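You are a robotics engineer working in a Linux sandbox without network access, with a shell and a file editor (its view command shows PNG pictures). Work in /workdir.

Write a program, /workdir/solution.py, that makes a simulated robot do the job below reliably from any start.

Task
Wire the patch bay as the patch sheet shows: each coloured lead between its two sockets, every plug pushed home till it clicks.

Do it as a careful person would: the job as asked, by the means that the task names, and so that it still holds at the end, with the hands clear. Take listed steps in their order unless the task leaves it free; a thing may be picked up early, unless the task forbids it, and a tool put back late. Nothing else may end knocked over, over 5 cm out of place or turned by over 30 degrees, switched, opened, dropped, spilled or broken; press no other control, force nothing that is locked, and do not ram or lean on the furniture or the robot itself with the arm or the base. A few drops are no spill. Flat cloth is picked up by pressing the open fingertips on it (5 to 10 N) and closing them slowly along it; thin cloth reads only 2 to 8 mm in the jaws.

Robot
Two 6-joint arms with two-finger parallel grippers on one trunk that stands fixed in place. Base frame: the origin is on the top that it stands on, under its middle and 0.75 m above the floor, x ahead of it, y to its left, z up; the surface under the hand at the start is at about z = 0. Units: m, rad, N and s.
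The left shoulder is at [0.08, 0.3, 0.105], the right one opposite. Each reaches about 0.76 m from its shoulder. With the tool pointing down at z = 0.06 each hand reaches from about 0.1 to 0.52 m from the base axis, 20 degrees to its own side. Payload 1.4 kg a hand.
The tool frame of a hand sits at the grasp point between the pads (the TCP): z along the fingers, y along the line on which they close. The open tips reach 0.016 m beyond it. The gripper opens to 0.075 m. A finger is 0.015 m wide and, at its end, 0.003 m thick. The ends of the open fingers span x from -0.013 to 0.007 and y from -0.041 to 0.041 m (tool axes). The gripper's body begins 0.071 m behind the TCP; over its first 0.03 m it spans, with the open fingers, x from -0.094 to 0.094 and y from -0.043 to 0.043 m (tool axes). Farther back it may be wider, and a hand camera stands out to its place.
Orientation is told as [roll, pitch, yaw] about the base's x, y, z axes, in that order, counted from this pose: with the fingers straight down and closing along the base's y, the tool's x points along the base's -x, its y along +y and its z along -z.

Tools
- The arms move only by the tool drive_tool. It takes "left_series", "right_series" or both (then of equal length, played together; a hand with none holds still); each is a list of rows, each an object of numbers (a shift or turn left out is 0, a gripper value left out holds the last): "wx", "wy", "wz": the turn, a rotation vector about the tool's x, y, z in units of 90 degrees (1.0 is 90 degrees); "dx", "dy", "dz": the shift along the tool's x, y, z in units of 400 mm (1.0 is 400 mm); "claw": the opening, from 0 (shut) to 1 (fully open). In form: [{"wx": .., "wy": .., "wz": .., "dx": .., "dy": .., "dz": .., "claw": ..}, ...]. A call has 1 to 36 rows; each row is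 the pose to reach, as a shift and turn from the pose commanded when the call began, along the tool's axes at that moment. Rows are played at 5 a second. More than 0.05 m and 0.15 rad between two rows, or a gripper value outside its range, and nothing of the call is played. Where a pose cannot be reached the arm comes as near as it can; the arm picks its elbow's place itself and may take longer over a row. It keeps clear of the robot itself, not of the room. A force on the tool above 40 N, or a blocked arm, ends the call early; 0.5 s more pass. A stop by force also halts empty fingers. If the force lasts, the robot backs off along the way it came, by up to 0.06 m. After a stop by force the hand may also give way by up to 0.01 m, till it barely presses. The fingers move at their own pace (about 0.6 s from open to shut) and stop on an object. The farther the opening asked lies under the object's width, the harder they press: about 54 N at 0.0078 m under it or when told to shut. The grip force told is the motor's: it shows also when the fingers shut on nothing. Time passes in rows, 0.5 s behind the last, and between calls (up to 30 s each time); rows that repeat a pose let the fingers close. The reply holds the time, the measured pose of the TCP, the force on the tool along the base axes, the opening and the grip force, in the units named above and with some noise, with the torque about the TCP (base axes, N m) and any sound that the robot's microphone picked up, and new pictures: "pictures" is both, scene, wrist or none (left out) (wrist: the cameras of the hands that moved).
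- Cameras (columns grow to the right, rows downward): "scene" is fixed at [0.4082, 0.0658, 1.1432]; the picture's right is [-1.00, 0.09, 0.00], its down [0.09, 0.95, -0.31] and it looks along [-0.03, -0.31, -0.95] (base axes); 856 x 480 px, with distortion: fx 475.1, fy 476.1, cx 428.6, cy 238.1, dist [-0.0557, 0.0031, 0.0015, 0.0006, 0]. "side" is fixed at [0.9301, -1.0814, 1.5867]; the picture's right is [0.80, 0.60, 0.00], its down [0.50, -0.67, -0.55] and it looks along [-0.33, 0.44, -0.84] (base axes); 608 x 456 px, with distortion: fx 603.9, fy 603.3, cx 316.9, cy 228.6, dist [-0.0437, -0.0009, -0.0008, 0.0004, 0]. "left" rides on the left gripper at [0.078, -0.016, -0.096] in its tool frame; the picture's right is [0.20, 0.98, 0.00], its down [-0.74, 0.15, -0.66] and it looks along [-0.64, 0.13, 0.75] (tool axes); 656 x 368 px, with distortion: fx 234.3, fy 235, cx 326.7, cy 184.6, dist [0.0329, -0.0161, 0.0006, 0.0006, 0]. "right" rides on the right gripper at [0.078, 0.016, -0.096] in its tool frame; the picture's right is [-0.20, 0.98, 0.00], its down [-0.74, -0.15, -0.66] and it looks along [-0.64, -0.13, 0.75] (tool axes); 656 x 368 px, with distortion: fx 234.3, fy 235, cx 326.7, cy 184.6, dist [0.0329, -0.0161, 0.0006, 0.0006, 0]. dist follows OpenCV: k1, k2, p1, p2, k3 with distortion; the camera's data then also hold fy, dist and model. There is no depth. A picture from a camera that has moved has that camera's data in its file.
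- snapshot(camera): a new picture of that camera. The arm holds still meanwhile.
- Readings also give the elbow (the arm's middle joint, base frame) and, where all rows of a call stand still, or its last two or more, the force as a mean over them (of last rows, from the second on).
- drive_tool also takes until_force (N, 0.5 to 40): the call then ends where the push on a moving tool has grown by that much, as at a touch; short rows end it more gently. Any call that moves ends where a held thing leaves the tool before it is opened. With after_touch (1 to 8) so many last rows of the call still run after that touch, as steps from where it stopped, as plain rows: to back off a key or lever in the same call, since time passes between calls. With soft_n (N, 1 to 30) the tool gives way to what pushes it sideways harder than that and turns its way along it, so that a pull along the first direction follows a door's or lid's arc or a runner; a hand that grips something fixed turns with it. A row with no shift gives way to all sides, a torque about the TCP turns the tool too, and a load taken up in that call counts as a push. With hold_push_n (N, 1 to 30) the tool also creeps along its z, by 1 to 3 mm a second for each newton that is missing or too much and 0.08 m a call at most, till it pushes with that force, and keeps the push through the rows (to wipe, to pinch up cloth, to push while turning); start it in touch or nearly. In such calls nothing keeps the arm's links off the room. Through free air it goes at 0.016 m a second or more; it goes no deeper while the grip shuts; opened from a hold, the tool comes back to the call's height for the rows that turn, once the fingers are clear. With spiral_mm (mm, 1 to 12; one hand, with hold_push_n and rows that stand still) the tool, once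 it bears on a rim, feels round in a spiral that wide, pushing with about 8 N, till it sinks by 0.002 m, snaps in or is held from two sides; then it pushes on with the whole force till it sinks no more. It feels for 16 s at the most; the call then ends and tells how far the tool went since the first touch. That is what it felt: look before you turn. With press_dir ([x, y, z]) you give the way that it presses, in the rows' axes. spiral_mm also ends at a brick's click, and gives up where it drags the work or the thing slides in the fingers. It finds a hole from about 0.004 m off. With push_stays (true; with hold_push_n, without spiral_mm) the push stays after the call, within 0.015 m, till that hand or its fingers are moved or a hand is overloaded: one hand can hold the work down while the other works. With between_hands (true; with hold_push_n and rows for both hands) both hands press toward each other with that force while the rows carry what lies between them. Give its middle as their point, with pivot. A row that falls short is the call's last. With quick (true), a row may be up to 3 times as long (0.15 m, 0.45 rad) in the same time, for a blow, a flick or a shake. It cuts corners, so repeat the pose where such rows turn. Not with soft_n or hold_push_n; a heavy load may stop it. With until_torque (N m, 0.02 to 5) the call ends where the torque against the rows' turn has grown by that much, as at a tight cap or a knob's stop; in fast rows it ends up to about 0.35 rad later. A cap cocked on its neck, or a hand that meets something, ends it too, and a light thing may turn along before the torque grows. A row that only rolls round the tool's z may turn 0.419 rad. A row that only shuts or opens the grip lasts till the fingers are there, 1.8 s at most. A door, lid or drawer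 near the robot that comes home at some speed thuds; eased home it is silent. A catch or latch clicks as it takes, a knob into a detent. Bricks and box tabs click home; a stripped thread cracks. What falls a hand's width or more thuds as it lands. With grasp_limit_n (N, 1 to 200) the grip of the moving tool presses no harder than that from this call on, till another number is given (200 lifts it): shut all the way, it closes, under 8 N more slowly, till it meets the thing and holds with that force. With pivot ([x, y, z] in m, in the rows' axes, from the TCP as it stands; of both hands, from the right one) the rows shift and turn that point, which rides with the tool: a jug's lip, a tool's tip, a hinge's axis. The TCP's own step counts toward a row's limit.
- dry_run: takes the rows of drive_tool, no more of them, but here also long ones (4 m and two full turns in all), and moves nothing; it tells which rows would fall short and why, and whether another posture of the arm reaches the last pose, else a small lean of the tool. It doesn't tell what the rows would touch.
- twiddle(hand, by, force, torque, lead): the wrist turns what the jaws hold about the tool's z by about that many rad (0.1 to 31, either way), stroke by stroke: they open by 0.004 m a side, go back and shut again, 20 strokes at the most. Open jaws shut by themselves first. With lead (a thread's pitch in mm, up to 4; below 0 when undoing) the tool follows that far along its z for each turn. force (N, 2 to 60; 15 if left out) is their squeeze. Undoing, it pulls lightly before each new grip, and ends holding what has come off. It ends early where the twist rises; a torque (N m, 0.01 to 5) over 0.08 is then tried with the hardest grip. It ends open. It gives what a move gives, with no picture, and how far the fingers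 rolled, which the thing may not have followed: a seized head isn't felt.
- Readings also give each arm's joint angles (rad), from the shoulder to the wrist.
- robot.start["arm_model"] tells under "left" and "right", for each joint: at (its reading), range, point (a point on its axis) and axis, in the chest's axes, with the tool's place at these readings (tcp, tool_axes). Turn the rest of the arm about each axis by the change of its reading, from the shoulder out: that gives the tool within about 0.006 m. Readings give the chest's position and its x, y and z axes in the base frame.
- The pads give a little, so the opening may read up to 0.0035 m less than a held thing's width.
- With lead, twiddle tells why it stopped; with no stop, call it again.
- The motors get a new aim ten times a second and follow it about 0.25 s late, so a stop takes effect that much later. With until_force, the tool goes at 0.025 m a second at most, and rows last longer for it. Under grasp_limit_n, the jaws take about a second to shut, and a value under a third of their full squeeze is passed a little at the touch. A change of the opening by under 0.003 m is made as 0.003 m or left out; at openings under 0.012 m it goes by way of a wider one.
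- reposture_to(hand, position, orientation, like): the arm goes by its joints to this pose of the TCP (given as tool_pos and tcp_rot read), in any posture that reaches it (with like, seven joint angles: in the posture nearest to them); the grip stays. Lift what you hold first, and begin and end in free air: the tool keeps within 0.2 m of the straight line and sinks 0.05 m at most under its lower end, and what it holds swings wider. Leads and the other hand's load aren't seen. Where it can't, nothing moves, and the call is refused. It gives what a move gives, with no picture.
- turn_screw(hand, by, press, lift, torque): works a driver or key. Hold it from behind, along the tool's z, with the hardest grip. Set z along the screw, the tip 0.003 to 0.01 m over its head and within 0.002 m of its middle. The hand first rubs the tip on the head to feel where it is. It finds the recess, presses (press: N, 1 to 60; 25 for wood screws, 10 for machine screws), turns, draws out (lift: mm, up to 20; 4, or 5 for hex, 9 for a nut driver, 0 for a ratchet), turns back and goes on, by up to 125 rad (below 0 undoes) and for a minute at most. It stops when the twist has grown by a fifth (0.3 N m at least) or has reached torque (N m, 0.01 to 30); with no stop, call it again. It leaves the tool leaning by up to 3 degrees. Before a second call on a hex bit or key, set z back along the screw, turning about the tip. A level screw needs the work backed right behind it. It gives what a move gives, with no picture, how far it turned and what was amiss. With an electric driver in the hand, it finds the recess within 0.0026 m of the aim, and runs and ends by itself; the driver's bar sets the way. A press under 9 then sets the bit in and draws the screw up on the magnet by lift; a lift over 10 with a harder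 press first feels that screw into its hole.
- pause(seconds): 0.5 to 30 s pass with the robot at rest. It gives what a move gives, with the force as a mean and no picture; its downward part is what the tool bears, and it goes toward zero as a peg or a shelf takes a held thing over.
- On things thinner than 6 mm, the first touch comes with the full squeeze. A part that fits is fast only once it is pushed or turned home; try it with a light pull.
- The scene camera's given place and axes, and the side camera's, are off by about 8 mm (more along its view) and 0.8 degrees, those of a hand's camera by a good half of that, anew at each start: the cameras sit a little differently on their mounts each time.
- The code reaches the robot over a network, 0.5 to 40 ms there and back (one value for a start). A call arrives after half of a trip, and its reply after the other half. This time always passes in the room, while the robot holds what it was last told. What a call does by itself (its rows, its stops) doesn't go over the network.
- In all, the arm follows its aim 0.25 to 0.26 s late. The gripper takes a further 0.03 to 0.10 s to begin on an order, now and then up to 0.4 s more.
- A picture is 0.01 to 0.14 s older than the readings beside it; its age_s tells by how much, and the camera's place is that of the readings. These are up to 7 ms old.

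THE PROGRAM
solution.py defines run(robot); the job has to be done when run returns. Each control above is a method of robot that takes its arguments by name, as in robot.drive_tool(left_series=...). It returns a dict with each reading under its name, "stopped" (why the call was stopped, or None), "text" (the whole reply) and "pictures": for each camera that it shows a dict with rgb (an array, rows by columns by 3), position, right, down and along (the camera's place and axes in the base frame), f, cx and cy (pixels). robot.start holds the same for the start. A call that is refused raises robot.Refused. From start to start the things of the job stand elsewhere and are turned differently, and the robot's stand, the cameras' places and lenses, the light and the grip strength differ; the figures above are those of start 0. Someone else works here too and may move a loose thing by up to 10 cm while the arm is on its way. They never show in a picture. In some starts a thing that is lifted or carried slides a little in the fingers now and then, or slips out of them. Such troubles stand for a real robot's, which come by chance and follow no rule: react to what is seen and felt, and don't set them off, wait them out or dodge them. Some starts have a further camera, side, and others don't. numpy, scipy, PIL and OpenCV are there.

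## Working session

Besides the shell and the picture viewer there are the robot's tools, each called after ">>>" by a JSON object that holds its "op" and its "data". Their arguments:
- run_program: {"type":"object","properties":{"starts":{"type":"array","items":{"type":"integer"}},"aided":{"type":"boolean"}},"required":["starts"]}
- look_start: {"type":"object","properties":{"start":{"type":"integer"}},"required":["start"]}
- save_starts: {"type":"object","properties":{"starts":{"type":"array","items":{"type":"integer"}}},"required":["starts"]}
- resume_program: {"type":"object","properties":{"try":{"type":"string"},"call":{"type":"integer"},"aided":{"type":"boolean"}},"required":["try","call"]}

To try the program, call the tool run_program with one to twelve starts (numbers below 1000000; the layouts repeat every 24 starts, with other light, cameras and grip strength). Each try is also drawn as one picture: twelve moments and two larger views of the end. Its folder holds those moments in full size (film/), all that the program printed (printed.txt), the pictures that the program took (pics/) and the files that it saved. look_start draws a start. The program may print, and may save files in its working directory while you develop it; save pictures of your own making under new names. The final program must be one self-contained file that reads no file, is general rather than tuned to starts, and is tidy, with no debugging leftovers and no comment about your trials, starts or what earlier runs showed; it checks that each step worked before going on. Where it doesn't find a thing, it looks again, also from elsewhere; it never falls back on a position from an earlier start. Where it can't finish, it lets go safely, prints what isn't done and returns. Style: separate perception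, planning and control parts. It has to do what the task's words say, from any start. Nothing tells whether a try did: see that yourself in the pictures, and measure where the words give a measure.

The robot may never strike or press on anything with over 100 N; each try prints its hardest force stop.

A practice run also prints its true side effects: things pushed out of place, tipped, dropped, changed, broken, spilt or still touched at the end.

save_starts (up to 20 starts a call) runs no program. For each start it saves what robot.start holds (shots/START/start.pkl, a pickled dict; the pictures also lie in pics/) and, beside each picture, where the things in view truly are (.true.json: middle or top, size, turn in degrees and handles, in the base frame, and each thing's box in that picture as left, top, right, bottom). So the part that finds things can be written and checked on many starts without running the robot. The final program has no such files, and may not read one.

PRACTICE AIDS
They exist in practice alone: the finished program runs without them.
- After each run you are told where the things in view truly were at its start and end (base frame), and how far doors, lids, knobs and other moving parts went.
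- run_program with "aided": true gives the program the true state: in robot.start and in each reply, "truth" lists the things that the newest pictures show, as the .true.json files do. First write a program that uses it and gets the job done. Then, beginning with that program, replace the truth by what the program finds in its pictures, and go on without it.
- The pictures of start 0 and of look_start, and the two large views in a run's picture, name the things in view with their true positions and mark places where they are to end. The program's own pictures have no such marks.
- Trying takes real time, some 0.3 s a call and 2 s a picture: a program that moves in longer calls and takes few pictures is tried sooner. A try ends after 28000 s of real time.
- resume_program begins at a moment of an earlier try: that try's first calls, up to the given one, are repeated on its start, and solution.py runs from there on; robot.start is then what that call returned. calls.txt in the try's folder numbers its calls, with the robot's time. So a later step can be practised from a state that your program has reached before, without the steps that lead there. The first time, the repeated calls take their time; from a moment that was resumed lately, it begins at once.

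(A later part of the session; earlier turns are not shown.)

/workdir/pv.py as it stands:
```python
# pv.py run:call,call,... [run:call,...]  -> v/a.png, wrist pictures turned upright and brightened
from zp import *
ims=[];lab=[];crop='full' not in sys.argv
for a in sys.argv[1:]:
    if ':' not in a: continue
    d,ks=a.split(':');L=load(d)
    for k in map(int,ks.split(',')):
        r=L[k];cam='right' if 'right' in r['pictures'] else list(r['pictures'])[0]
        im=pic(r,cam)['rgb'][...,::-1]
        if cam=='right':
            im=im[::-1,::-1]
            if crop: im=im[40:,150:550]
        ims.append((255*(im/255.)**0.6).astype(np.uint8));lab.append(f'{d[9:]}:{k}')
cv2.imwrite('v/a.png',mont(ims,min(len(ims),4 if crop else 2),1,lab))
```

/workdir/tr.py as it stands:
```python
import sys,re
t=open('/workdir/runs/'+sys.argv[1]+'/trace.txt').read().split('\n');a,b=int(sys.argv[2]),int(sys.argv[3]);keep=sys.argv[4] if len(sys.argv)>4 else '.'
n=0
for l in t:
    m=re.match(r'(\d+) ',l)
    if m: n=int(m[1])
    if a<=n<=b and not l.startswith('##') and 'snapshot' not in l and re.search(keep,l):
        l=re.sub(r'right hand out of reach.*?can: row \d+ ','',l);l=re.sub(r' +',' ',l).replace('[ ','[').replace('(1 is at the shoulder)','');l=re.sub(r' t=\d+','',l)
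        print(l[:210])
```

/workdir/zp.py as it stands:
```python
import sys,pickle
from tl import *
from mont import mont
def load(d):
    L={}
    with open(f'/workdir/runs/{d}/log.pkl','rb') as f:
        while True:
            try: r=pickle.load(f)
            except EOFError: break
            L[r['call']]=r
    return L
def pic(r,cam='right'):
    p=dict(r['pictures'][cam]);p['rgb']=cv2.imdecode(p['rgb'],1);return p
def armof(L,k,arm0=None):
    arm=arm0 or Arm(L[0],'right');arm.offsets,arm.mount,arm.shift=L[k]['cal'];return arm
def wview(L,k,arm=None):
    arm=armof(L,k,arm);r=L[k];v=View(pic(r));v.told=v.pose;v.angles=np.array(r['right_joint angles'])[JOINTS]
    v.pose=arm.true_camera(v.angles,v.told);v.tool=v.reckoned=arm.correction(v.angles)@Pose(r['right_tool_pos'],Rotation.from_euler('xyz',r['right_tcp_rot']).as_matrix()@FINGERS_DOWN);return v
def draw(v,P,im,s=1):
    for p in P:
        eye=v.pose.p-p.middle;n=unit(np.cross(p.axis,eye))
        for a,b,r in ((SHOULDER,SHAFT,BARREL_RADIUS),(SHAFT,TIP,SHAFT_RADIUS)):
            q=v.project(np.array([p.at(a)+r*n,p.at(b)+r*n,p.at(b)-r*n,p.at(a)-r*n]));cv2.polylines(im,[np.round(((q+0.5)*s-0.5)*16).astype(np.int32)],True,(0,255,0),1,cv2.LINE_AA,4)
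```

>>> {"op": "run_program", "data": {"starts": [31,35,40,41,43,47,25,26,27,28,30,33], "aided": true}}

```text
start 31: the program ran to its end; ended at 1176 s after 596 calls; force stops 2, the hardest at 42 N; side effects: none; picture: runs/039_start31/film.png
truly, at the start (base frame, m): purple patch lead middle [0.394, -0.646, 0.004]; purple jack plug middle [0.294, -0.627, 0.007], turned 66.0 degrees; purple jack plug middle [0.314, -0.583, 0.007], turned 66.0 degrees; yellow patch lead middle [0.297, -0.539, 0.004]; yellow jack plug middle [0.198, -0.512, 0.007], turned 60.0 degrees; yellow jack plug middle [0.222, -0.471, 0.007], turned 60.0 degrees; white patch lead middle [0.231, -0.197, 0.049]; white jack plug middle [0.171, -0.209, 0.007], turned 83.0 degrees; white jack plug middle [0.177, -0.162, 0.007], turned 83.0 degrees; blue patch lead middle [0.311, 0.051, 0.004]; blue jack plug middle [0.231, -0.013, 0.007], turned 115.0 degrees; blue jack plug middle [0.211, 0.031, 0.007], turned 115.0 degrees; orange patch lead middle [0.381, 0.134, 0.004]; orange jack plug middle [0.28, 0.146, 0.007], turned 70.0 degrees; orange jack plug middle [0.297, 0.191, 0.007], turned 70.0 degrees; valve holder middle [0.2, 0.48, 0.012], turned 90.0 degrees
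truly, at the end (base frame, m): purple patch lead middle [0.394, -0.646, 0.004]; purple jack plug middle [0.294, -0.627, 0.007], turned 66.0 degrees; purple jack plug middle [0.314, -0.583, 0.007], turned 66.0 degrees; yellow patch lead middle [0.303, -0.356, 0.157]; yellow jack plug middle [0.271, -0.354, 0.066], turned 36.0 degrees; yellow jack plug middle [0.309, -0.354, 0.054], turned 14.0 degrees; white patch lead middle [0.296, -0.288, 0.067]; white jack plug middle [0.254, -0.342, 0.056], turned 166.0 degrees; white jack plug middle [0.308, -0.328, 0.053], turned -123.0 degrees; blue patch lead middle [0.302, -0.402, 0.157]; blue jack plug middle [0.271, -0.398, 0.066], turned 43.0 degrees; blue jack plug middle [0.309, -0.397, 0.054], turned 34.0 degrees; orange patch lead middle [0.302, -0.293, 0.157]; orange jack plug middle [0.271, -0.312, 0.066], turned 46.0 degrees; orange jack plug middle [0.309, -0.269, 0.054], turned 37.0 degrees; burnt valve middle [0.2, 0.48, 0.044], turned 90.0 degrees
54 push_in stopped in row 10 : the force on the tool passed its limit at 42 N (th ; bbl 112 ; bye 220 ; bor 356 ; 401 Setback: the white lead would not stand on the bay ; bwh 768 ; 580 Setback: the white plug slipped from the fingers ; bwh 1150 ; 592 take_upright stopped in row 1 : the force on the tool passed its limit at 40 N (the ; 593 Setback: the free white plug could not be taken ; home 3
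cpu 89

start 35: the program ran to its end; ended at 642 s after 415 calls; force stops 0; side effects: none; picture: runs/039_start35/film.png
truly, at the start (base frame, m): purple patch lead middle [0.384, -0.579, 0.004]; purple jack plug middle [0.291, -0.619, 0.007], turned 100.0 degrees; purple jack plug middle [0.282, -0.572, 0.007], turned 100.0 degrees; yellow patch lead middle [0.371, -0.48, 0.004]; yellow jack plug middle [0.276, -0.518, 0.007], turned 98.0 degrees; yellow jack plug middle [0.269, -0.47, 0.007], turned 98.0 degrees; white patch lead middle [0.384, -0.075, 0.004]; white jack plug middle [0.282, -0.079, 0.007], turned 79.0 degrees; white jack plug middle [0.291, -0.032, 0.007], turned 79.0 degrees; blue patch lead middle [0.24, -0.056, 0.009]; blue jack plug middle [0.144, -0.031, 0.007], turned 64.0 degrees; blue jack plug middle [0.165, 0.012, 0.007], turned 64.0 degrees; orange patch lead middle [0.413, 0.056, 0.004]; orange jack plug middle [0.315, 0.028, 0.007], turned 93.0 degrees; orange jack plug middle [0.313, 0.076, 0.007], turned 93.0 degrees; burnt valve middle [0.2, 0.48, 0.044], turned 90.0 degrees
truly, at the end (base frame, m): purple patch lead middle [0.298, -0.209, 0.152]; purple jack plug middle [0.271, -0.226, 0.054], turned 40.0 degrees; purple jack plug middle [0.309, -0.183, 0.054], turned 42.0 degrees; yellow patch lead middle [0.286, -0.365, 0.125]; yellow jack plug middle [0.271, -0.397, 0.054], turned 29.0 degrees; yellow jack plug middle [0.309, -0.355, 0.054], turned 22.0 degrees; white patch lead middle [0.301, -0.203, 0.15]; white jack plug middle [0.271, -0.183, 0.054], turned 18.0 degrees; white jack plug middle [0.309, -0.225, 0.054], turned 38.0 degrees; blue patch lead middle [0.294, -0.352, 0.145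]; blue jack plug middle [0.271, -0.312, 0.054], turned 50.0 degrees; blue jack plug middle [0.309, -0.397, 0.054], turned 32.0 degrees; orange patch lead middle [0.296, -0.265, 0.152]; orange jack plug middle [0.271, -0.269, 0.054], turned 70.0 degrees; orange jack plug middle [0.309, -0.268, 0.054], turned 40.0 degrees; burnt valve middle [0.2, 0.48, 0.044], turned 90.0 degrees
bbl 108 ; bye 184 ; bor 273 ; bwh 351 ; bpu 440 ; ppu 458 ; swh 508 ; sor 545 ; sbl 595 ; sye 634 ; home 10
cpu 34

start 40: the program ran to its end; ended at 630 s after 410 calls; force stops 0; side effects: none; picture: runs/039_start40/film.png
truly, at the start (base frame, m): purple patch lead middle [0.373, -0.605, 0.004]; purple jack plug middle [0.273, -0.625, 0.007], turned 88.0 degrees; purple jack plug middle [0.275, -0.577, 0.007], turned 88.0 degrees; yellow patch lead middle [0.379, -0.496, 0.004]; yellow jack plug middle [0.283, -0.529, 0.007], turned 96.0 degrees; yellow jack plug middle [0.278, -0.481, 0.007], turned 96.0 degrees; white patch lead middle [0.246, -0.063, 0.004]; white jack plug middle [0.16, -0.118, 0.007], turned 109.0 degrees; white jack plug middle [0.145, -0.073, 0.007], turned 109.0 degrees; blue patch lead middle [0.343, 0.044, 0.006]; blue jack plug middle [0.246, 0.015, 0.007], turned 93.0 degrees; blue jack plug middle [0.243, 0.064, 0.007], turned 90.0 degrees; orange patch lead middle [0.278, 0.096, 0.004]; orange jack plug middle [0.179, 0.123, 0.007], turned 62.0 degrees; orange jack plug middle [0.203, 0.165, 0.007], turned 61.0 degrees; burnt valve middle [0.2, 0.48, 0.044], turned 90.0 degrees
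truly, at the end (base frame, m): purple patch lead middle [0.299, -0.209, 0.151]; purple jack plug middle [0.271, -0.226, 0.054], turned 41.0 degrees; purple jack plug middle [0.309, -0.183, 0.054], turned 47.0 degrees; yellow patch lead middle [0.295, -0.365, 0.137]; yellow jack plug middle [0.271, -0.397, 0.054], turned 32.0 degrees; yellow jack plug middle [0.309, -0.355, 0.054], turned 21.0 degrees; white patch lead middle [0.3, -0.202, 0.15]; white jack plug middle [0.271, -0.183, 0.054], turned 25.0 degrees; white jack plug middle [0.309, -0.225, 0.054], turned 44.0 degrees; blue patch lead middle [0.305, -0.343, 0.139]; blue jack plug middle [0.271, -0.312, 0.054], turned 36.0 degrees; blue jack plug middle [0.309, -0.397, 0.054], turned 19.0 degrees; orange patch lead middle [0.296, -0.266, 0.152]; orange jack plug middle [0.271, -0.269, 0.054], turned 64.0 degrees; orange jack plug middle [0.309, -0.268, 0.054], turned 34.0 degrees; burnt valve middle [0.2, 0.48, 0.044], turned 90.0 degrees
bbl 103 ; bye 186 ; bor 271 ; bwh 347 ; bpu 431 ; ppu 449 ; swh 493 ; sor 533 ; sbl 583 ; sye 622 ; home 10
cpu 34

start 41: the program ran to its end; ended at 655 s after 423 calls; force stops 0; side effects: none; picture: runs/039_start41/film.png
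truly, at the start (base frame, m): purple patch lead middle [0.407, -0.618, 0.004]; purple jack plug middle [0.307, -0.633, 0.007], turned 85.0 degrees; purple jack plug middle [0.311, -0.585, 0.007], turned 85.0 degrees; yellow patch lead middle [0.441, -0.481, 0.003]; yellow jack plug middle [0.354, -0.533, 0.007], turned 107.0 degrees; yellow jack plug middle [0.34, -0.487, 0.007], turned 107.0 degrees; white patch lead middle [0.307, -0.069, 0.004]; white jack plug middle [0.211, -0.105, 0.007], turned 98.0 degrees; white jack plug middle [0.205, -0.058, 0.007], turned 98.0 degrees; blue patch lead middle [0.292, 0.015, 0.004]; blue jack plug middle [0.196, -0.019, 0.007], turned 95.0 degrees; blue jack plug middle [0.192, 0.029, 0.007], turned 95.0 degrees; orange patch lead middle [0.285, 0.137, 0.004]; orange jack plug middle [0.186, 0.113, 0.007], turned 90.0 degrees; orange jack plug middle [0.185, 0.161, 0.007], turned 90.0 degrees; patch sheet middle [0.094, -0.56, 0.107], turned 86.0 degrees
truly, at the end (base frame, m): purple patch lead middle [0.298, -0.209, 0.152]; purple jack plug middle [0.271, -0.226, 0.054], turned 39.0 degrees; purple jack plug middle [0.309, -0.183, 0.054], turned 50.0 degrees; yellow patch lead middle [0.29, -0.364, 0.138]; yellow jack plug middle [0.271, -0.397, 0.054], turned 36.0 degrees; yellow jack plug middle [0.309, -0.354, 0.054], turned 24.0 degrees; white patch lead middle [0.299, -0.203, 0.15]; white jack plug middle [0.271, -0.183, 0.054], turned 18.0 degrees; white jack plug middle [0.309, -0.225, 0.054], turned 39.0 degrees; blue patch lead middle [0.283, -0.358, 0.139]; blue jack plug middle [0.271, -0.311, 0.054], turned 42.0 degrees; blue jack plug middle [0.309, -0.397, 0.054], turned 22.0 degrees; orange patch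 lead middle [0.296, -0.265, 0.152]; orange jack plug middle [0.271, -0.269, 0.054], turned 65.0 degrees; orange jack plug middle [0.309, -0.268, 0.054], turned 38.0 degrees; burnt valve middle [0.2, 0.48, 0.044], turned 90.0 degrees
bbl 102 ; bye 209 ; bor 287 ; bwh 365 ; bpu 460 ; ppu 481 ; swh 523 ; sor 561 ; sbl 604 ; sye 647 ; home 10
cpu 35

start 43: the program ran to its end; ended at 1115 s after 670 calls; force stops 3, the hardest at 40 N; side effects: none; picture: runs/039_start43/film.png
truly, at the start (base frame, m): purple patch lead middle [0.33, -0.591, 0.004]; purple jack plug middle [0.233, -0.615, 0.007], turned 93.0 degrees; purple jack plug middle [0.23, -0.567, 0.007], turned 93.0 degrees; yellow patch lead middle [0.413, -0.507, 0.004]; yellow jack plug middle [0.323, -0.554, 0.007], turned 104.0 degrees; yellow jack plug middle [0.311, -0.507, 0.007], turned 104.0 degrees; white patch lead middle [0.266, -0.058, 0.006]; white jack plug middle [0.198, -0.138, 0.007], turned 128.0 degrees; white jack plug middle [0.174, -0.099, 0.007], turned 128.0 degrees; blue patch lead middle [0.241, -0.01, 0.006]; blue jack plug middle [0.142, -0.014, 0.007], turned 79.0 degrees; blue jack plug middle [0.143, 0.021, 0.007], turned 84.0 degrees; orange patch lead middle [0.434, 0.179, 0.004]; orange jack plug middle [0.335, 0.153, 0.007], turned 91.0 degrees; orange jack plug middle [0.334, 0.201, 0.007], turned 91.0 degrees; burnt valve middle [0.2, 0.48, 0.044], turned 90.0 degrees
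truly, at the end (base frame, m): purple patch lead middle [0.295, -0.212, 0.152]; purple jack plug middle [0.271, -0.226, 0.054], turned 45.0 degrees; purple jack plug middle [0.309, -0.183, 0.054], turned 42.0 degrees; yellow patch lead middle [0.291, -0.384, 0.151]; yellow jack plug middle [0.284, -0.425, 0.056], turned 41.0 degrees; yellow jack plug middle [0.309, -0.355, 0.054], turned 35.0 degrees; white patch lead middle [0.296, -0.204, 0.15]; white jack plug middle [0.271, -0.183, 0.054], turned 30.0 degrees; white jack plug middle [0.309, -0.225, 0.054], turned 53.0 degrees; blue patch lead middle [0.277, -0.384, 0.104]; blue jack plug middle [0.309, -0.397, 0.054], turned -16.0 degrees; blue jack plug middle [0.271, -0.312, 0.054], turned -105.0 degrees; orange patch lead middle [0.294, -0.308, 0.122]; orange jack plug middle [0.271, -0.269, 0.054], turned 53.0 degrees; orange jack plug middle [0.309, -0.268, 0.054], turned 24.0 degrees; burnt valve middle [0.2, 0.48, 0.044], turned 90.0 degrees
bbl 414 ; sbl 456 ; bye 540 ; bor 640 ; por 658 ; bwh 788 ; bpu 875 ; ppu 894 ; swh 936 ; sor 978 ; sbl 1022 ; 615 take_upright stopped in row 2 : the force on the tool passed its limit at 40 N (the ; 616 Setback: the yellow plug slipped from the fingers ; sye 1037 ; 625 take_upright stopped in row 1 : the force on the tool passed its limit at 40 N (the ; 630 take_upright stopped in row 1 : the force on the tool passed its limit at 40 N (the ; 633 Setback: the yellow plug would not come out ; sye 1060 ; 650 align stopped in row 4 : the arm was blocked (hand on something outside); th ; 667 Setback: the yellow plug slipped from the fingers ; 669 back_off stopped in row 3 : the held thing left the tool; the commanded pose is ; home 9
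cpu 66

start 47: the program ran to its end; ended at 743 s after 482 calls; force stops 0; side effects: none; picture: runs/039_start47/film.png
truly, at the start (base frame, m): purple patch lead middle [0.399, -0.621, 0.008]; purple jack plug middle [0.311, -0.651, 0.009], turned -61.0 degrees; purple jack plug middle [0.301, -0.621, 0.007], turned -100.0 degrees; yellow patch lead middle [0.357, -0.523, 0.004]; yellow jack plug middle [0.256, -0.532, 0.007], turned 83.0 degrees; yellow jack plug middle [0.262, -0.486, 0.007], turned 82.0 degrees; white patch lead middle [0.261, -0.093, 0.004]; white jack plug middle [0.165, -0.128, 0.007], turned 97.0 degrees; white jack plug middle [0.159, -0.081, 0.007], turned 97.0 degrees; blue patch lead middle [0.278, -0.011, 0.004]; blue jack plug middle [0.176, -0.022, 0.007], turned 82.0 degrees; blue jack plug middle [0.183, 0.025, 0.007], turned 82.0 degrees; orange patch lead middle [0.426, 0.225, 0.004]; orange jack plug middle [0.352, 0.155, 0.007], turned 120.0 degrees; orange jack plug middle [0.328, 0.197, 0.007], turned 120.0 degrees; burnt valve middle [0.2, 0.48, 0.044], turned 90.0 degrees
truly, at the end (base frame, m): purple patch lead middle [0.295, -0.203, 0.152]; purple jack plug middle [0.309, -0.183, 0.055], turned -143.0 degrees; purple jack plug middle [0.271, -0.226, 0.054], turned -146.0 degrees; yellow patch lead middle [0.299, -0.37, 0.14]; yellow jack plug middle [0.271, -0.397, 0.054], turned 35.0 degrees; yellow jack plug middle [0.309, -0.355, 0.054], turned 29.0 degrees; white patch lead middle [0.297, -0.207, 0.151]; white jack plug middle [0.271, -0.183, 0.054], turned 15.0 degrees; white jack plug middle [0.309, -0.225, 0.054], turned 36.0 degrees; blue patch lead middle [0.296, -0.356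, 0.148]; blue jack plug middle [0.271, -0.312, 0.054], turned 37.0 degrees; blue jack plug middle [0.309, -0.397, 0.054], turned 18.0 degrees; orange patch lead middle [0.297, -0.268, 0.152]; orange jack plug middle [0.271, -0.269, 0.054], turned 68.0 degrees; orange jack plug middle [0.309, -0.268, 0.054], turned 32.0 degrees; burnt valve middle [0.2, 0.48, 0.044], turned 90.0 degrees
bbl 105 ; bye 186 ; bor 276 ; bwh 367 ; 302 push_in stopped in row 8 : the held thing left the tool; the commanded pose is ; 302 Setback: the purple plug slipped from the fingers ; bpu 486 ; rpu 549 ; ppu 569 ; swh 614 ; sor 653 ; sbl 696 ; sye 735 ; home 10
cpu 43

start 25: the program ran to its end; ended at 1445 s after 755 calls; force stops 3, the hardest at 42 N; side effects: pb sheet is still touched; picture: runs/039_start25/film.png
truly, at the start (base frame, m): purple patch lead middle [0.362, -0.632, 0.004]; purple jack plug middle [0.261, -0.62, 0.007], turned 69.0 degrees; purple jack plug middle [0.278, -0.575, 0.007], turned 70.0 degrees; yellow patch lead middle [0.37, -0.487, 0.004]; yellow jack plug middle [0.271, -0.512, 0.007], turned 91.0 degrees; yellow jack plug middle [0.271, -0.464, 0.007], turned 91.0 degrees; white patch lead middle [0.248, -0.136, 0.005]; white jack plug middle [0.145, -0.153, 0.007], turned 74.0 degrees; white jack plug middle [0.158, -0.107, 0.007], turned 74.0 degrees; blue patch lead middle [0.333, -0.076, 0.004]; blue jack plug middle [0.239, -0.035, 0.007], turned 52.0 degrees; blue jack plug middle [0.269, 0.003, 0.007], turned 52.0 degrees; orange patch lead middle [0.306, 0.097, 0.004]; orange jack plug middle [0.204, 0.092, 0.007], turned 79.0 degrees; orange jack plug middle [0.213, 0.139, 0.007], turned 79.0 degrees; valve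 holder middle [0.2, 0.48, 0.012], turned 90.0 degrees
truly, at the end (base frame, m): purple patch lead middle [0.299, -0.209, 0.151]; purple jack plug middle [0.271, -0.226, 0.054], turned 32.0 degrees; purple jack plug middle [0.309, -0.183, 0.054], turned 48.0 degrees; yellow patch lead middle [0.266, -0.371, 0.11]; yellow jack plug middle [0.271, -0.354, 0.066], turned 40.0 degrees; yellow jack plug middle [0.309, -0.354, 0.054], turned 18.0 degrees; white patch lead middle [0.216, -0.091, 0.009]; white jack plug middle [0.128, -0.067, 0.007], turned 39.0 degrees; white jack plug middle [0.14, -0.112, 0.011], turned 122.0 degrees; blue patch lead middle [0.272, -0.394, 0.109]; blue jack plug middle [0.272, -0.397, 0.067], turned 27.0 degrees; blue jack plug middle [0.309, -0.398, 0.054], turned 18.0 degrees; orange patch lead middle [0.297, -0.259, 0.151]; orange jack plug middle [0.271, -0.269, 0.054], turned 60.0 degrees; orange jack plug middle [0.309, -0.268, 0.054], turned 38.0 degrees; burnt valve middle [0.2, 0.48, 0.044], turned 90.0 degrees
03 m an ; 728 Setback: the blue plug could not be taken out of its socket ; 730 back_off row 1 (row 1: the arm would meet the robot's body; short by 0.005 m an ; 731 leave row 1 (row 1: the arm would meet the robot's body; short by 0.028 m an ; sbl 1412 ; 733 come_behind row 1 (row 1: the arm would meet the robot's body; short by 0.038 m an ; 734 take_upright row 1 (row 1: the arm would meet the robot's body; short by 0.014 m an ; 735 take_upright row 1 (row 1: the arm would meet the robot's body; short by 0.009 m an ; 739 draw_out hardest press of base, trunk or arm so far: 55 N | stopped in row 2 :  ; 740 Setback: the blue plug would not come out ; sbl 1428 ; 746 take_upright hardest press of base, trunk or arm so far: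 55 N | stopped in row 6 :  ; 752 draw_out hardest press of base, trunk or arm so far: 55 N | stopped in row 4 :  ; 752 Setback: the blue plug would not come out ; home 6
cpu 106

start 26: the program ran to its end; ended at 707 s after 460 calls; force stops 0; side effects: none; picture: runs/039_start26/film.png
truly, at the start (base frame, m): purple patch lead middle [0.359, -0.622, 0.004]; purple jack plug middle [0.257, -0.633, 0.007], turned 83.0 degrees; purple jack plug middle [0.264, -0.585, 0.007], turned 83.0 degrees; yellow patch lead middle [0.321, -0.505, 0.004]; yellow jack plug middle [0.222, -0.528, 0.007], turned 90.0 degrees; yellow jack plug middle [0.223, -0.48, 0.007], turned 90.0 degrees; white patch lead middle [0.474, -0.066, 0.0]; white jack plug middle [0.373, -0.08, 0.007], turned 85.0 degrees; white jack plug middle [0.378, -0.032, 0.007], turned 85.0 degrees; blue patch lead middle [0.467, 0.006, 0.0]; blue jack plug middle [0.368, 0.028, 0.007], turned 64.0 degrees; blue jack plug middle [0.389, 0.071, 0.007], turned 64.0 degrees; orange patch lead middle [0.356, 0.11, 0.004]; orange jack plug middle [0.252, 0.116, 0.007], turned 67.0 degrees; orange jack plug middle [0.271, 0.161, 0.007], turned 67.0 degrees; burnt valve middle [0.2, 0.48, 0.044], turned 90.0 degrees
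truly, at the end (base frame, m): purple patch lead middle [0.299, -0.209, 0.152]; purple jack plug middle [0.271, -0.226, 0.054], turned 49.0 degrees; purple jack plug middle [0.309, -0.183, 0.054], turned 38.0 degrees; yellow patch lead middle [0.316, -0.362, 0.158]; yellow jack plug middle [0.276, -0.355, 0.075], turned 15.0 degrees; yellow jack plug middle [0.309, -0.354, 0.054], turned 17.0 degrees; white patch lead middle [0.3, -0.202, 0.15]; white jack plug middle [0.271, -0.183, 0.054], turned 17.0 degrees; blue patch lead middle [0.275, -0.374, 0.113]; blue jack plug middle [0.271, -0.312, 0.054], turned 71.0 degrees; blue jack plug middle [0.309, -0.397, 0.054], turned 40.0 degrees; orange patch lead middle [0.307, -0.262, 0.148]; orange jack plug middle [0.271, -0.269, 0.054], turned 63.0 degrees; orange jack plug middle [0.309, -0.268, 0.054], turned 39.0 degrees; burnt valve middle [0.2, 0.48, 0.044], turned 90.0 degrees; thumb nut middle [0.248, 0.604, 0.134], turned 90.0 degrees
28 swivel stopped in row 3 : the held thing left the tool; the commanded pose is ; bbl 118 ; sbl 159 ; bye 236 ; bor 316 ; bwh 410 ; bpu 498 ; ppu 519 ; swh 564 ; sor 603 ; sbl 644 ; 424 Setback: the yellow plug slipped from the fingers ; sye 658 ; 441 Setback: the yellow plug could not be taken out of its socket ; sye 686 ; 457 Setback: the yellow plug slipped from the fingers ; home 9
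cpu 38

start 27: the program ran to its end; ended at 640 s after 421 calls; force stops 0; side effects: none; picture: runs/039_start27/film.png
truly, at the start (base frame, m): purple patch lead middle [0.356, -0.571, 0.004]; purple jack plug middle [0.274, -0.632, 0.007], turned 113.0 degrees; purple jack plug middle [0.255, -0.588, 0.007], turned 113.0 degrees; yellow patch lead middle [0.376, -0.507, 0.004]; yellow jack plug middle [0.277, -0.53, 0.007], turned 90.0 degrees; yellow jack plug middle [0.277, -0.482, 0.007], turned 90.0 degrees; white patch lead middle [0.388, -0.021, 0.004]; white jack plug middle [0.311, -0.088, 0.007], turned 119.0 degrees; white jack plug middle [0.294, -0.056, 0.007], turned 125.0 degrees; blue patch lead middle [0.242, -0.037, 0.004]; blue jack plug middle [0.176, -0.114, 0.007], turned 126.0 degrees; blue jack plug middle [0.149, -0.075, 0.007], turned 125.0 degrees; orange patch lead middle [0.391, 0.172, 0.004]; orange jack plug middle [0.311, 0.109, 0.007], turned 115.0 degrees; orange jack plug middle [0.291, 0.153, 0.007], turned 115.0 degrees; burnt valve middle [0.2, 0.48, 0.044], turned 90.0 degrees
truly, at the end (base frame, m): purple patch lead middle [0.299, -0.21, 0.151]; purple jack plug middle [0.271, -0.226, 0.054], turned 46.0 degrees; purple jack plug middle [0.309, -0.183, 0.054], turned 40.0 degrees; yellow patch lead middle [0.3, -0.381, 0.151]; yellow jack plug middle [0.271, -0.398, 0.054], turned 39.0 degrees; yellow jack plug middle [0.309, -0.354, 0.054], turned 19.0 degrees; white patch lead middle [0.3, -0.202, 0.15]; white jack plug middle [0.271, -0.183, 0.054], turned 18.0 degrees; white jack plug middle [0.309, -0.225, 0.054], turned 46.0 degrees; blue patch lead middle [0.289, -0.379, 0.126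]; blue jack plug middle [0.271, -0.312, 0.054], turned 44.0 degrees; blue jack plug middle [0.309, -0.398, 0.054], turned 16.0 degrees; orange patch lead middle [0.296, -0.265, 0.152]; orange jack plug middle [0.271, -0.269, 0.054], turned 69.0 degrees; orange jack plug middle [0.309, -0.268, 0.054], turned 42.0 degrees; burnt valve middle [0.2, 0.48, 0.044], turned 90.0 degrees
bbl 106 ; bye 180 ; bor 266 ; bwh 355 ; bpu 436 ; ppu 455 ; swh 497 ; 335 push_in row 7 (row 7: the arm would meet the robot's body; short by 0.004 m an ; sor 539 ; sbl 584 ; sye 632 ; home 10
cpu 37

start 28: the program ran to its end; ended at 728 s after 486 calls; force stops 0; side effects: none; picture: runs/039_start28/film.png
truly, at the start (base frame, m): purple patch lead middle [0.463, -0.58, 0.002]; purple jack plug middle [0.369, -0.619, 0.007], turned 99.0 degrees; purple jack plug middle [0.361, -0.571, 0.007], turned 99.0 degrees; yellow patch lead middle [0.42, -0.49, 0.004]; yellow jack plug middle [0.323, -0.523, 0.007], turned 95.0 degrees; yellow jack plug middle [0.319, -0.475, 0.007], turned 95.0 degrees; white patch lead middle [0.246, -0.036, 0.009]; white jack plug middle [0.175, -0.109, 0.007], turned 122.0 degrees; white jack plug middle [0.15, -0.068, 0.007], turned 122.0 degrees; blue patch lead middle [0.386, -0.038, 0.004]; blue jack plug middle [0.288, -0.011, 0.007], turned 61.0 degrees; blue jack plug middle [0.311, 0.031, 0.007], turned 61.0 degrees; orange patch lead middle [0.423, 0.121, 0.004]; orange jack plug middle [0.327, 0.087, 0.007], turned 96.0 degrees; orange jack plug middle [0.322, 0.134, 0.007], turned 96.0 degrees; patch sheet middle [0.096, -0.593, 0.107], turned 95.0 degrees
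truly, at the end (base frame, m): purple patch lead middle [0.299, -0.21, 0.151]; purple jack plug middle [0.271, -0.226, 0.054], turned 44.0 degrees; purple jack plug middle [0.309, -0.183, 0.054], turned 36.0 degrees; yellow patch lead middle [0.317, -0.372, 0.156]; yellow jack plug middle [0.276, -0.358, 0.075], turned 1.0 degrees; yellow jack plug middle [0.309, -0.354, 0.054], turned 22.0 degrees; white patch lead middle [0.296, -0.2, 0.149]; white jack plug middle [0.271, -0.183, 0.054], turned 19.0 degrees; white jack plug middle [0.309, -0.225, 0.054], turned 54.0 degrees; blue patch lead middle [0.273, -0.375, 0.118]; blue jack plug middle [0.271, -0.312, 0.054], turned 65.0 degrees; blue jack plug middle [0.309, -0.397, 0.054], turned 25.0 degrees; orange patch lead middle [0.297, -0.268, 0.152]; orange jack plug middle [0.271, -0.269, 0.054], turned 58.0 degrees; orange jack plug middle [0.309, -0.268, 0.054], turned 40.0 degrees; burnt valve middle [0.2, 0.48, 0.044], turned 90.0 degrees
bbl 84 ; sbl 124 ; bye 234 ; bor 344 ; bwh 434 ; bpu 520 ; ppu 540 ; swh 584 ; sor 625 ; sbl 666 ; 450 Setback: the yellow plug slipped from the fingers ; sye 680 ; 466 Setback: the yellow plug slipped from the fingers ; sye 705 ; 483 Setback: the yellow plug could not be taken out of its socket ; home 9
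cpu 43

start 30: the program ran to its end; ended at 674 s after 440 calls; force stops 0; side effects: none; picture: runs/039_start30/film.png
truly, at the start (base frame, m): purple patch lead middle [0.472, -0.614, 0.0]; purple jack plug middle [0.37, -0.615, 0.007], turned 77.0 degrees; purple jack plug middle [0.381, -0.568, 0.007], turned 77.0 degrees; yellow patch lead middle [0.28, -0.46, 0.004]; yellow jack plug middle [0.184, -0.493, 0.007], turned 96.0 degrees; yellow jack plug middle [0.179, -0.446, 0.007], turned 96.0 degrees; white patch lead middle [0.283, -0.069, 0.004]; white jack plug middle [0.188, -0.105, 0.007], turned 98.0 degrees; white jack plug middle [0.181, -0.058, 0.007], turned 98.0 degrees; blue patch lead middle [0.335, 0.035, 0.004]; blue jack plug middle [0.244, -0.01, 0.007], turned 102.0 degrees; blue jack plug middle [0.234, 0.037, 0.007], turned 102.0 degrees; orange patch lead middle [0.439, 0.111, 0.004]; orange jack plug middle [0.34, 0.086, 0.007], turned 90.0 degrees; orange jack plug middle [0.34, 0.134, 0.007], turned 90.0 degrees; patch sheet middle [0.047, -0.565, 0.107], turned 89.0 degrees
truly, at the end (base frame, m): purple patch lead middle [0.3, -0.211, 0.151]; purple jack plug middle [0.271, -0.226, 0.054], turned 52.0 degrees; purple jack plug middle [0.309, -0.183, 0.054], turned 35.0 degrees; yellow patch lead middle [0.295, -0.369, 0.139]; yellow jack plug middle [0.271, -0.397, 0.054], turned 37.0 degrees; yellow jack plug middle [0.309, -0.355, 0.054], turned 20.0 degrees; white patch lead middle [0.3, -0.202, 0.15]; white jack plug middle [0.271, -0.183, 0.054], turned 18.0 degrees; white jack plug middle [0.309, -0.225, 0.054], turned 52.0 degrees; blue patch lead middle [0.299, -0.354, 0.148]; blue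 jack plug middle [0.271, -0.312, 0.054], turned 31.0 degrees; blue jack plug middle [0.309, -0.397, 0.054], turned 20.0 degrees; orange patch lead middle [0.297, -0.268, 0.152]; orange jack plug middle [0.271, -0.269, 0.054], turned 60.0 degrees; orange jack plug middle [0.309, -0.268, 0.054], turned 35.0 degrees; burnt valve middle [0.2, 0.48, 0.044], turned 90.0 degrees
bbl 106 ; bye 190 ; bor 282 ; bwh 378 ; bpu 483 ; ppu 502 ; swh 546 ; sor 585 ; sbl 629 ; sye 666 ; home 10
cpu 36

start 33: the program ran to its end; ended at 639 s after 415 calls; force stops 0; side effects: none; picture: runs/039_start33/film.png
truly, at the start (base frame, m): purple patch lead middle [0.414, -0.637, 0.004]; purple jack plug middle [0.312, -0.631, 0.007], turned 73.0 degrees; purple jack plug middle [0.326, -0.585, 0.007], turned 73.0 degrees; yellow patch lead middle [0.399, -0.537, 0.004]; yellow jack plug middle [0.297, -0.536, 0.007], turned 76.0 degrees; yellow jack plug middle [0.309, -0.489, 0.007], turned 76.0 degrees; white patch lead middle [0.243, -0.118, 0.004]; white jack plug middle [0.146, -0.148, 0.007], turned 94.0 degrees; white jack plug middle [0.143, -0.1, 0.007], turned 94.0 degrees; blue patch lead middle [0.245, 0.027, 0.004]; blue jack plug middle [0.145, 0.007, 0.007], turned 88.0 degrees; blue jack plug middle [0.147, 0.055, 0.007], turned 88.0 degrees; orange patch lead middle [0.319, 0.161, 0.004]; orange jack plug middle [0.218, 0.148, 0.007], turned 84.0 degrees; orange jack plug middle [0.223, 0.196, 0.007], turned 84.0 degrees; patch sheet middle [0.075, -0.59, 0.107], turned 75.0 degrees
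truly, at the end (base frame, m): purple patch lead middle [0.298, -0.209, 0.152]; purple jack plug middle [0.271, -0.226, 0.054], turned 48.0 degrees; purple jack plug middle [0.309, -0.183, 0.054], turned 53.0 degrees; yellow patch lead middle [0.301, -0.372, 0.141]; yellow jack plug middle [0.271, -0.397, 0.054], turned 42.0 degrees; yellow jack plug middle [0.309, -0.355, 0.054], turned 15.0 degrees; white patch lead middle [0.3, -0.203, 0.15]; white jack plug middle [0.271, -0.183, 0.054], turned 21.0 degrees; white jack plug middle [0.309, -0.225, 0.054], turned 37.0 degrees; blue patch lead middle [0.298, -0.353, 0.148]; blue jack plug middle [0.271, -0.312, 0.054], turned 35.0 degrees; blue jack plug middle [0.309, -0.397, 0.054], turned 20.0 degrees; orange patch lead middle [0.296, -0.265, 0.152]; orange jack plug middle [0.271, -0.269, 0.054], turned 67.0 degrees; orange jack plug middle [0.309, -0.268, 0.054], turned 51.0 degrees; burnt valve middle [0.2, 0.48, 0.044], turned 90.0 degrees
bbl 94 ; bye 178 ; bor 272 ; bwh 358 ; bpu 447 ; ppu 468 ; swh 513 ; sor 550 ; sbl 592 ; sye 631 ; home 10
cpu 35
```

```bash
cd /workdir; python3 tr.py 039_start28 20 75 '<|held|grasp|hanging|CHECK' | cut -c1-170; echo; python3 tr.py 039_start28 440 452 | cut -c1-190; python3 pv.py 039_start28:446,447,450
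```

```text
 grasp G([326 22 7] -0.015 0.0 -26/-34)
 < pinch P([8.0 -0.0 20.1] [0.83 -0. 0.56] 0.00)
 held th=56 [9.5 2.4 23.2] 0.71 tip [323.3 52.3 28.7] lean 3.8 err [-0.6 2.9 1.1] tip [2.8 4.2 1.1] 5deg n 0 fix [0.0 0.0 0.0] T:[292 5 37]/17 [323 47 66]/4
 < stand_up P([9.5 2.4 23.2] [0.82 0.06 0.56] 0.71)
 hanging -1 T:[363 11 275]/9 [321 54 370]/3 [85 -53 82]
 < take (P([9.5 2.4 23.2] [0.82 0.06 0.56] 0.71), -1)
 held th=57 [8.9 2.3 24.5] 0.99 tip [305.7 -355.7 57.5] lean 3.0 err [-1.6 0.3 -0.1] tip [0.5 0.3 -0.1] 3deg n 3 fix [-1.9 -1.1 0.2] T:[266 -409 83]/9 [307 -358 96]/4
 < find_standing P([264.0 -406.6 83.5] [0.13 0.06 -0.99] 1.16)
 < land (P([8.9 2.3 24.5] [0.84 0.05 0.54] 0.99), P([264.0 -406.6 83.5] [0.13 0.06 -0.99] 1.16))
 held th=57 [8.7 2.6 25.0] 1.02 tip [305.9 -355.8 51.9] lean 2.2 err [-0.5 -0.2 0.3] tip [1.3 -0.2 0.3] 3deg n 4 fix [-1.5 -1.5 -0.0] T:[265 -408 83]/10 [306 -357 90]/3
 held th=57 [8.8 2.5 24.9] 1.02 tip [309.8 -354.5 50.2] lean 0.5 err [-0.5 -0.7 -0.3] tip [-0.7 -0.0 -0.3] 1deg n 4 fix [-1.4 -1.7 0.2] T:[267 -406 83]/5 [310 -354 89]/1
 held th=58 [8.7 2.5 25.0] 1.01 tip [308.4 -354.4 48.8] lean 0.5 err [-0.7 -0.7 0.3] tip [-0.1 -0.9 0.2] 1deg n 4 fix [-1.5 -1.9 0.0] T:[267 -405 83]/6 [309 -354 87]/1
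 < align (P([8.7 2.5 25.0] [0.84 0.05 0.54] 1.01), 0.0038)
 < push_in 0.0155
 < seat P([309.2 -353.9 66.7] [-0.01 -0.02 -1. ] 1.05)
 < find_standing P([269.8 -403.2 83.2] [0.01 -0.01 -1. ] 1.02)
 < take_upright P([8.6 -0.0 16.7] [0.79 -0. 0.62] 0.00)
 < take_free P([8.6 -0.0 16.7] [0.79 -0. 0.62] 0.00)
 held th=50 [9.9 1.4 15.4] 0.94 tip [265.0 -396.9 51.0] lean 1.8 err [-1.6 1.3 -0.6] tip [-2.5 0.6 -0.5] 2deg n 2 fix [-1.7 -1.8 -0.6] T:[267 -397 90]/1 [310 -354 67]/1
 held th=50 [9.4 1.4 15.9] 0.91 tip [270.9 -396.4 48.7] lean 0.3 err [-1.3 0.6 -0.8] tip [-1.7 1.0 -0.8] 1deg n 2 fix [-1.6 -0.6 -0.4] T:[272 -397 88]/1 [310 -354 67]/1
 held th=51 [9.3 1.4 16.1] 0.90 tip [270.9 -396.5 48.7] lean 0.3 err [-1.2 0.3 -0.8] tip [-0.6 0.1 -0.8] 1deg n 2 fix [-1.6 -0.9 -0.5] T:[272 -397 88]/1 [310 -354 67]/1
 < align (P([9.3 1.4 16.1] [0.77 -0.01 0.64] 0.90), 0.0037)
 < push_in 0.0174
 < seat P([270.5 -397.5 65.6] [-0. 0. -1.] 0.88)
 < set_in True
CHECKPOINT 1 call 53
 < come_behind -44.0000
 < take_upright P([10.1 -0.0 17.2] [0.79 0. 0.62] 0.00)
 < unplug P([10.1 -0.0 17.2] [0.79 0. 0.62] 0.00)
 held th=54 [10.3 1.4 18.8] 0.94 tip [308.9 -395.9 53.9] lean 2.3 err [0.8 0.8 0.3] tip [0.5 0.9 0.3] 0deg n 0 fix [-0.0 0.0 -0.0] T:[271 -398 66]/1 [309 -398 92]/2
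 held th=55 [10.1 1.3 19.1] 0.91 tip [305.8 -396.7 46.4] lean 1.5 err [2.3 1.5 0.9] tip [2.1 1.7 0.9] 1deg n 0 fix [-0.0 0.0 -0.0] T:[271 -398 66]/1 [304 -399 84]/1
 held th=55 [10.0 1.2 19.2] 0.91 tip [307.4 -397.6 47.3] lean 1.5 err [2.0 0.6 0.8] tip [1.7 0.8 0.8] 1deg n 0 fix [-0.0 0.0 -0.0] T:[271 -398 66]/1 [306 -399 85]/1
 < align (P([10.0 1.2 19.2] [0.82 -0. 0.57] 0.91), 0.0023)
 < push_in 0.0165
 < seat P([308.4 -397.5 65.5] [-0.01 -0. -1. ] 0.91)
 < take_boot True

440 press.bear_down p=[271 -311 92] -27/16/-2 e=[3 -1 0] w=6.6 
441 press.bear_down p=[269 -311 94] -26/16/-3 e=[1 -1 2] w=24.8 
442 press.withdraw p=[217 -285 151] -27/33/0 e=[-1 -1 0] w=24.8 
 < press True
443 finish.leave p=[209 -281 230] -15/36/-0 e=[-0 -2 0] w=24.8 
444 p=[209 -281 230] -15/36/-0 e=[-0 -2 0] w=24.8 
CHECKPOINT 10 call 444
445 shift.come_behind p=[240 -333 222] -33/40/-0 e=[-1 0 3] w=31.7 
 < come_behind -34.0000
446 unplug.take_upright p=[248 -338 87] -34/46/-0 e=[1 -0 1] w=31.7 
 seated_plug yellow [270 -354 67]/1 1.08 err [-1.1 1.0 -0.0] tip [-0.3 1.0 -0.0] 1deg; T:[271 -355 67]/1 [309 -354 54]/0
447 unplug.take_upright p=[267 -350 76] -33/49/1 e=[-7 6 -3] w=31.4 
448 unplug.take_upright p=[269 -351 74] -32/48/1 e=[-12 10 -8] w=31.4 
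449 unplug.take_upright p=[268 -353 73] -30/48/-1 e=[-13 8 -9] w=12.5 
 < take_upright P([-1.0 -0.0 18.3] [0.74 0. 0.67] 0.00)
450 unplug.draw_out p=[261 -344 90] -29/44/-1 e=[-7 9 -13] w=8.6 
451 let_go p=[262 -349 93] -29/45/-1 e=[-7 5 -10] w=31.7 
452 let_go.back_off p=[244 -340 111] -30/30/-1 e=[-1 -1 -1] w=31.4 Traceback (most recent call last):
  File "/workdir/pv.py", line 8, in <module>
    r=L[k];cam='right' if 'right' in r['pictures'] else list(r['pictures'])[0]
                                                        ~~~~~~~~~~~~~~~~~~~^^^
IndexError: list index out of range
```

```bash
cd /workdir && ls runs/039_start28/film | head -20; python3 pv.py 039_start28:446 039_start26:420 039_start43:614 039_start27:395 full 2>&1 | tail -1; python3 tr.py 039_start27 392 398 | cut -c1-120;python3 tr.py 039_start26 418 424 | cut -c1-120
```

```text
00_0s.png
01_25s.png
02_62s.png
03_99s.png
04_134s.png
05_190s.png
06_234s.png
07_328s.png
08_434s.png
09_539s.png
10_631s.png
11_728s.png
IndexError: list index out of range
392 seat.align p=[272 -399 102] -41/51/1 e=[5 -1 7] w=12.9 
 held th=51 [6.1 -0.6 21.1] 1.04 tip [274.1 -400.4 50.6] lean 0.7 err [1.6 -2.4 0.0] tip [1.2 -1.3 0.0] 2deg n 2 fix [1.
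393 seat.align p=[270 -399 100] -41/51/1 e=[5 -1 8] w=12.9 
 held th=51 [6.1 -0.6 21.2] 1.05 tip [273.2 -400.5 48.7] lean 0.6 err [1.8 -3.5 -0.8] tip [1.4 -2.4 -0.8] 2deg n 2 fix [
 < align (P([6.1 -0.6 21.2] [0.78 -0. 0.63] 1.05), 0.0037)
394 seat.push_in p=[269 -399 90] -42/51/1 e=[9 -4 13] w=12.9 
395 seat.push_in p=[269 -398 85] -42/51/1 e=[12 -3 17] w=12.9 
396 seat.push_in p=[269 -398 83] -42/51/2 e=[20 -7 29] w=12.9 
397 seat.push_in p=[269 -397 81] -42/51/2 e=[29 -9 39] w=12.9 
398 seat.push_in p=[270 -398 75] -42/51/1 e=[31 -10 34] w=12.9 
 < push_in 0.0189
418 p=[209 -278 230] -17/33/0 e=[0 -2 -0] w=24.8 
CHECKPOINT 10 call 418
419 shift.come_behind p=[242 -333 222] -34/40/0 e=[2 -1 2] w=31.7 
 < come_behind -34.0000
420 unplug.take_upright p=[246 -336 86] -34/46/-0 e=[-0 0 -0] w=31.7 
 seated_plug yellow [269 -353 66]/1 1.08 err [-1.7 2.4 0.5] tip [-1.0 2.4 0.5] 1deg; T:[271 -355 66]/1 [309 -354 54]/0
421 unplug.take_upright p=[267 -347 74] -33/50/1 e=[-5 6 -4] w=31.7 
422 unplug.take_upright p=[268 -348 73] -32/48/2 e=[-9 11 -9] w=31.4 
423 unplug.take_upright p=[267 -351 71] -31/48/-0 e=[-10 9 -11] w=12.2 
 < take_upright P([-0.3 -0.0 17.6] [0.75 -0. 0.66] 0.00)
424 unplug.draw_out p=[260 -342 90] -29/44/0 e=[-7 9 -13] w=8.3 
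```

```bash
cd /workdir && python3 pv.py 039_start28:446 039_start26:420 039_start43:614 039_start27:392 full
```

```text
Traceback (most recent call last):
  File "/workdir/pv.py", line 8, in <module>
    r=L[k];cam='right' if 'right' in r['pictures'] else list(r['pictures'])[0]
                                                        ~~~~~~~~~~~~~~~~~~~^^^
IndexError: list index out of range
```

View /workdir/v/a.png

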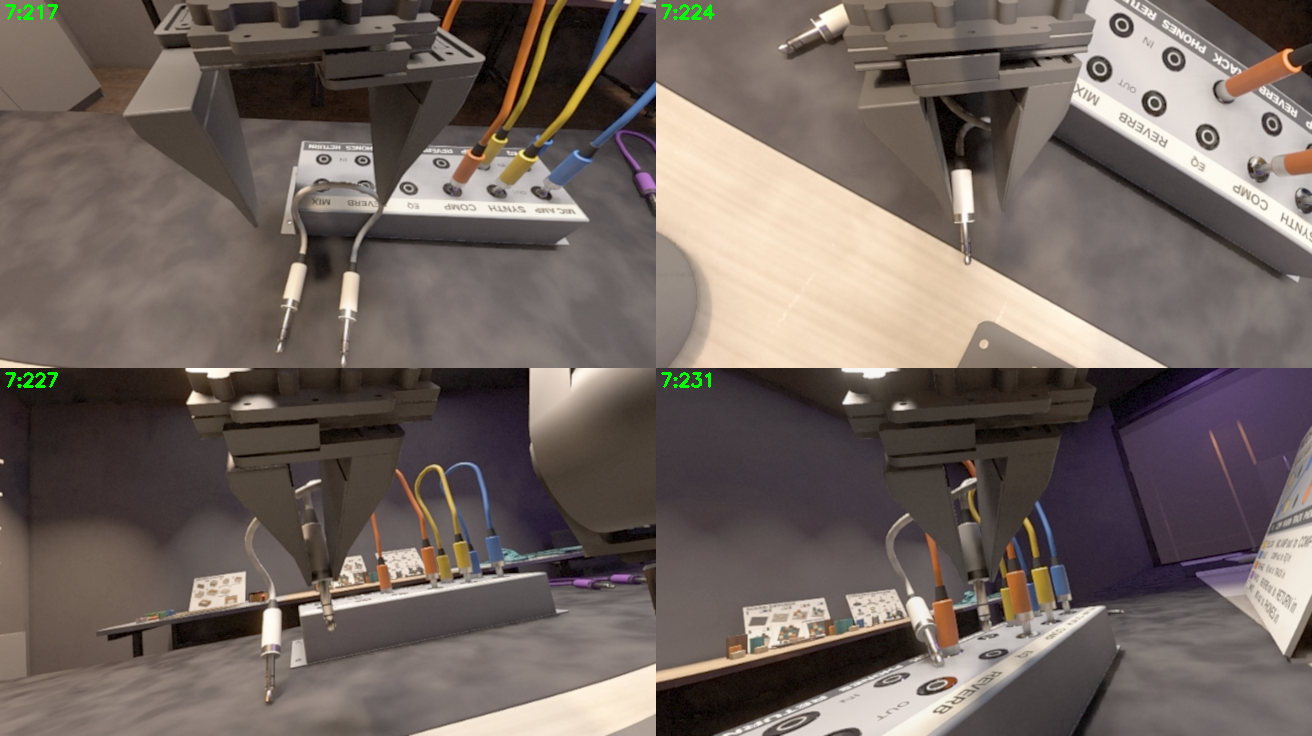

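```bash
cd /workdir && python3 pv.py 039_start28:446,453 039_start26:420 039_start27:392 full; python3 tr.py 039_start43 610 616 | cut -c1-150
```

```text
610 p=[210 -277 228] -13/33/-0 e=[0 -0 -2] w=24.8 
CHECKPOINT 11 call 610
611 shift.come_behind p=[239 -332 223] -34/40/0 e=[-2 2 3] w=31.9 
 < come_behind -34.0000
612 unplug.take_upright p=[246 -339 90] -34/46/-0 e=[-1 -0 3] w=31.9 
 seated_plug yellow [270 -354 66]/0 0.87 err [-0.6 0.6 -0.0] tip [-0.1 0.2 -0.0] 1deg; T:[271 -355 66]/1 [309 -354 54]/0
613 unplug.take_upright p=[267 -350 78] -32/50/-0 e=[-7 6 1] w=31.6 
614 unplug.take_upright p=[270 -351 73] -32/48/0 e=[-12 10 -3] w=31.6 
615 unplug.take_upright p=[268 -352 75] -30/48/-1 e=[0 0 0] w=14.3 stopped in row 2 (right hand): the force on the tool passed its limit at 40 N (the 
 < take_upright P([0.6 -0.0 18.3] [0.75 -0. 0.66] 0.00)
616 unplug.draw_out p=[264 -346 93] -29/46/-0 e=[-4 6 -12] w=4.0 Traceback (most recent call last):
  File "/workdir/pv.py", line 8, in <module>
    r=L[k];cam='right' if 'right' in r['pictures'] else list(r['pictures'])[0]
                                                        ~~~~~~~~~~~~~~~~~~~^^^
IndexError: list index out of range
```

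```bash
cd /workdir && sed -i "s/        r=L\[k\];cam/        while not L.get(k,{}).get('pictures'): k-=1\n        r=L[k];cam/" pv.py && python3 pv.py 039_start28:446,455 039_start26:420 039_start27:392 full
```

```text
(no output)
```

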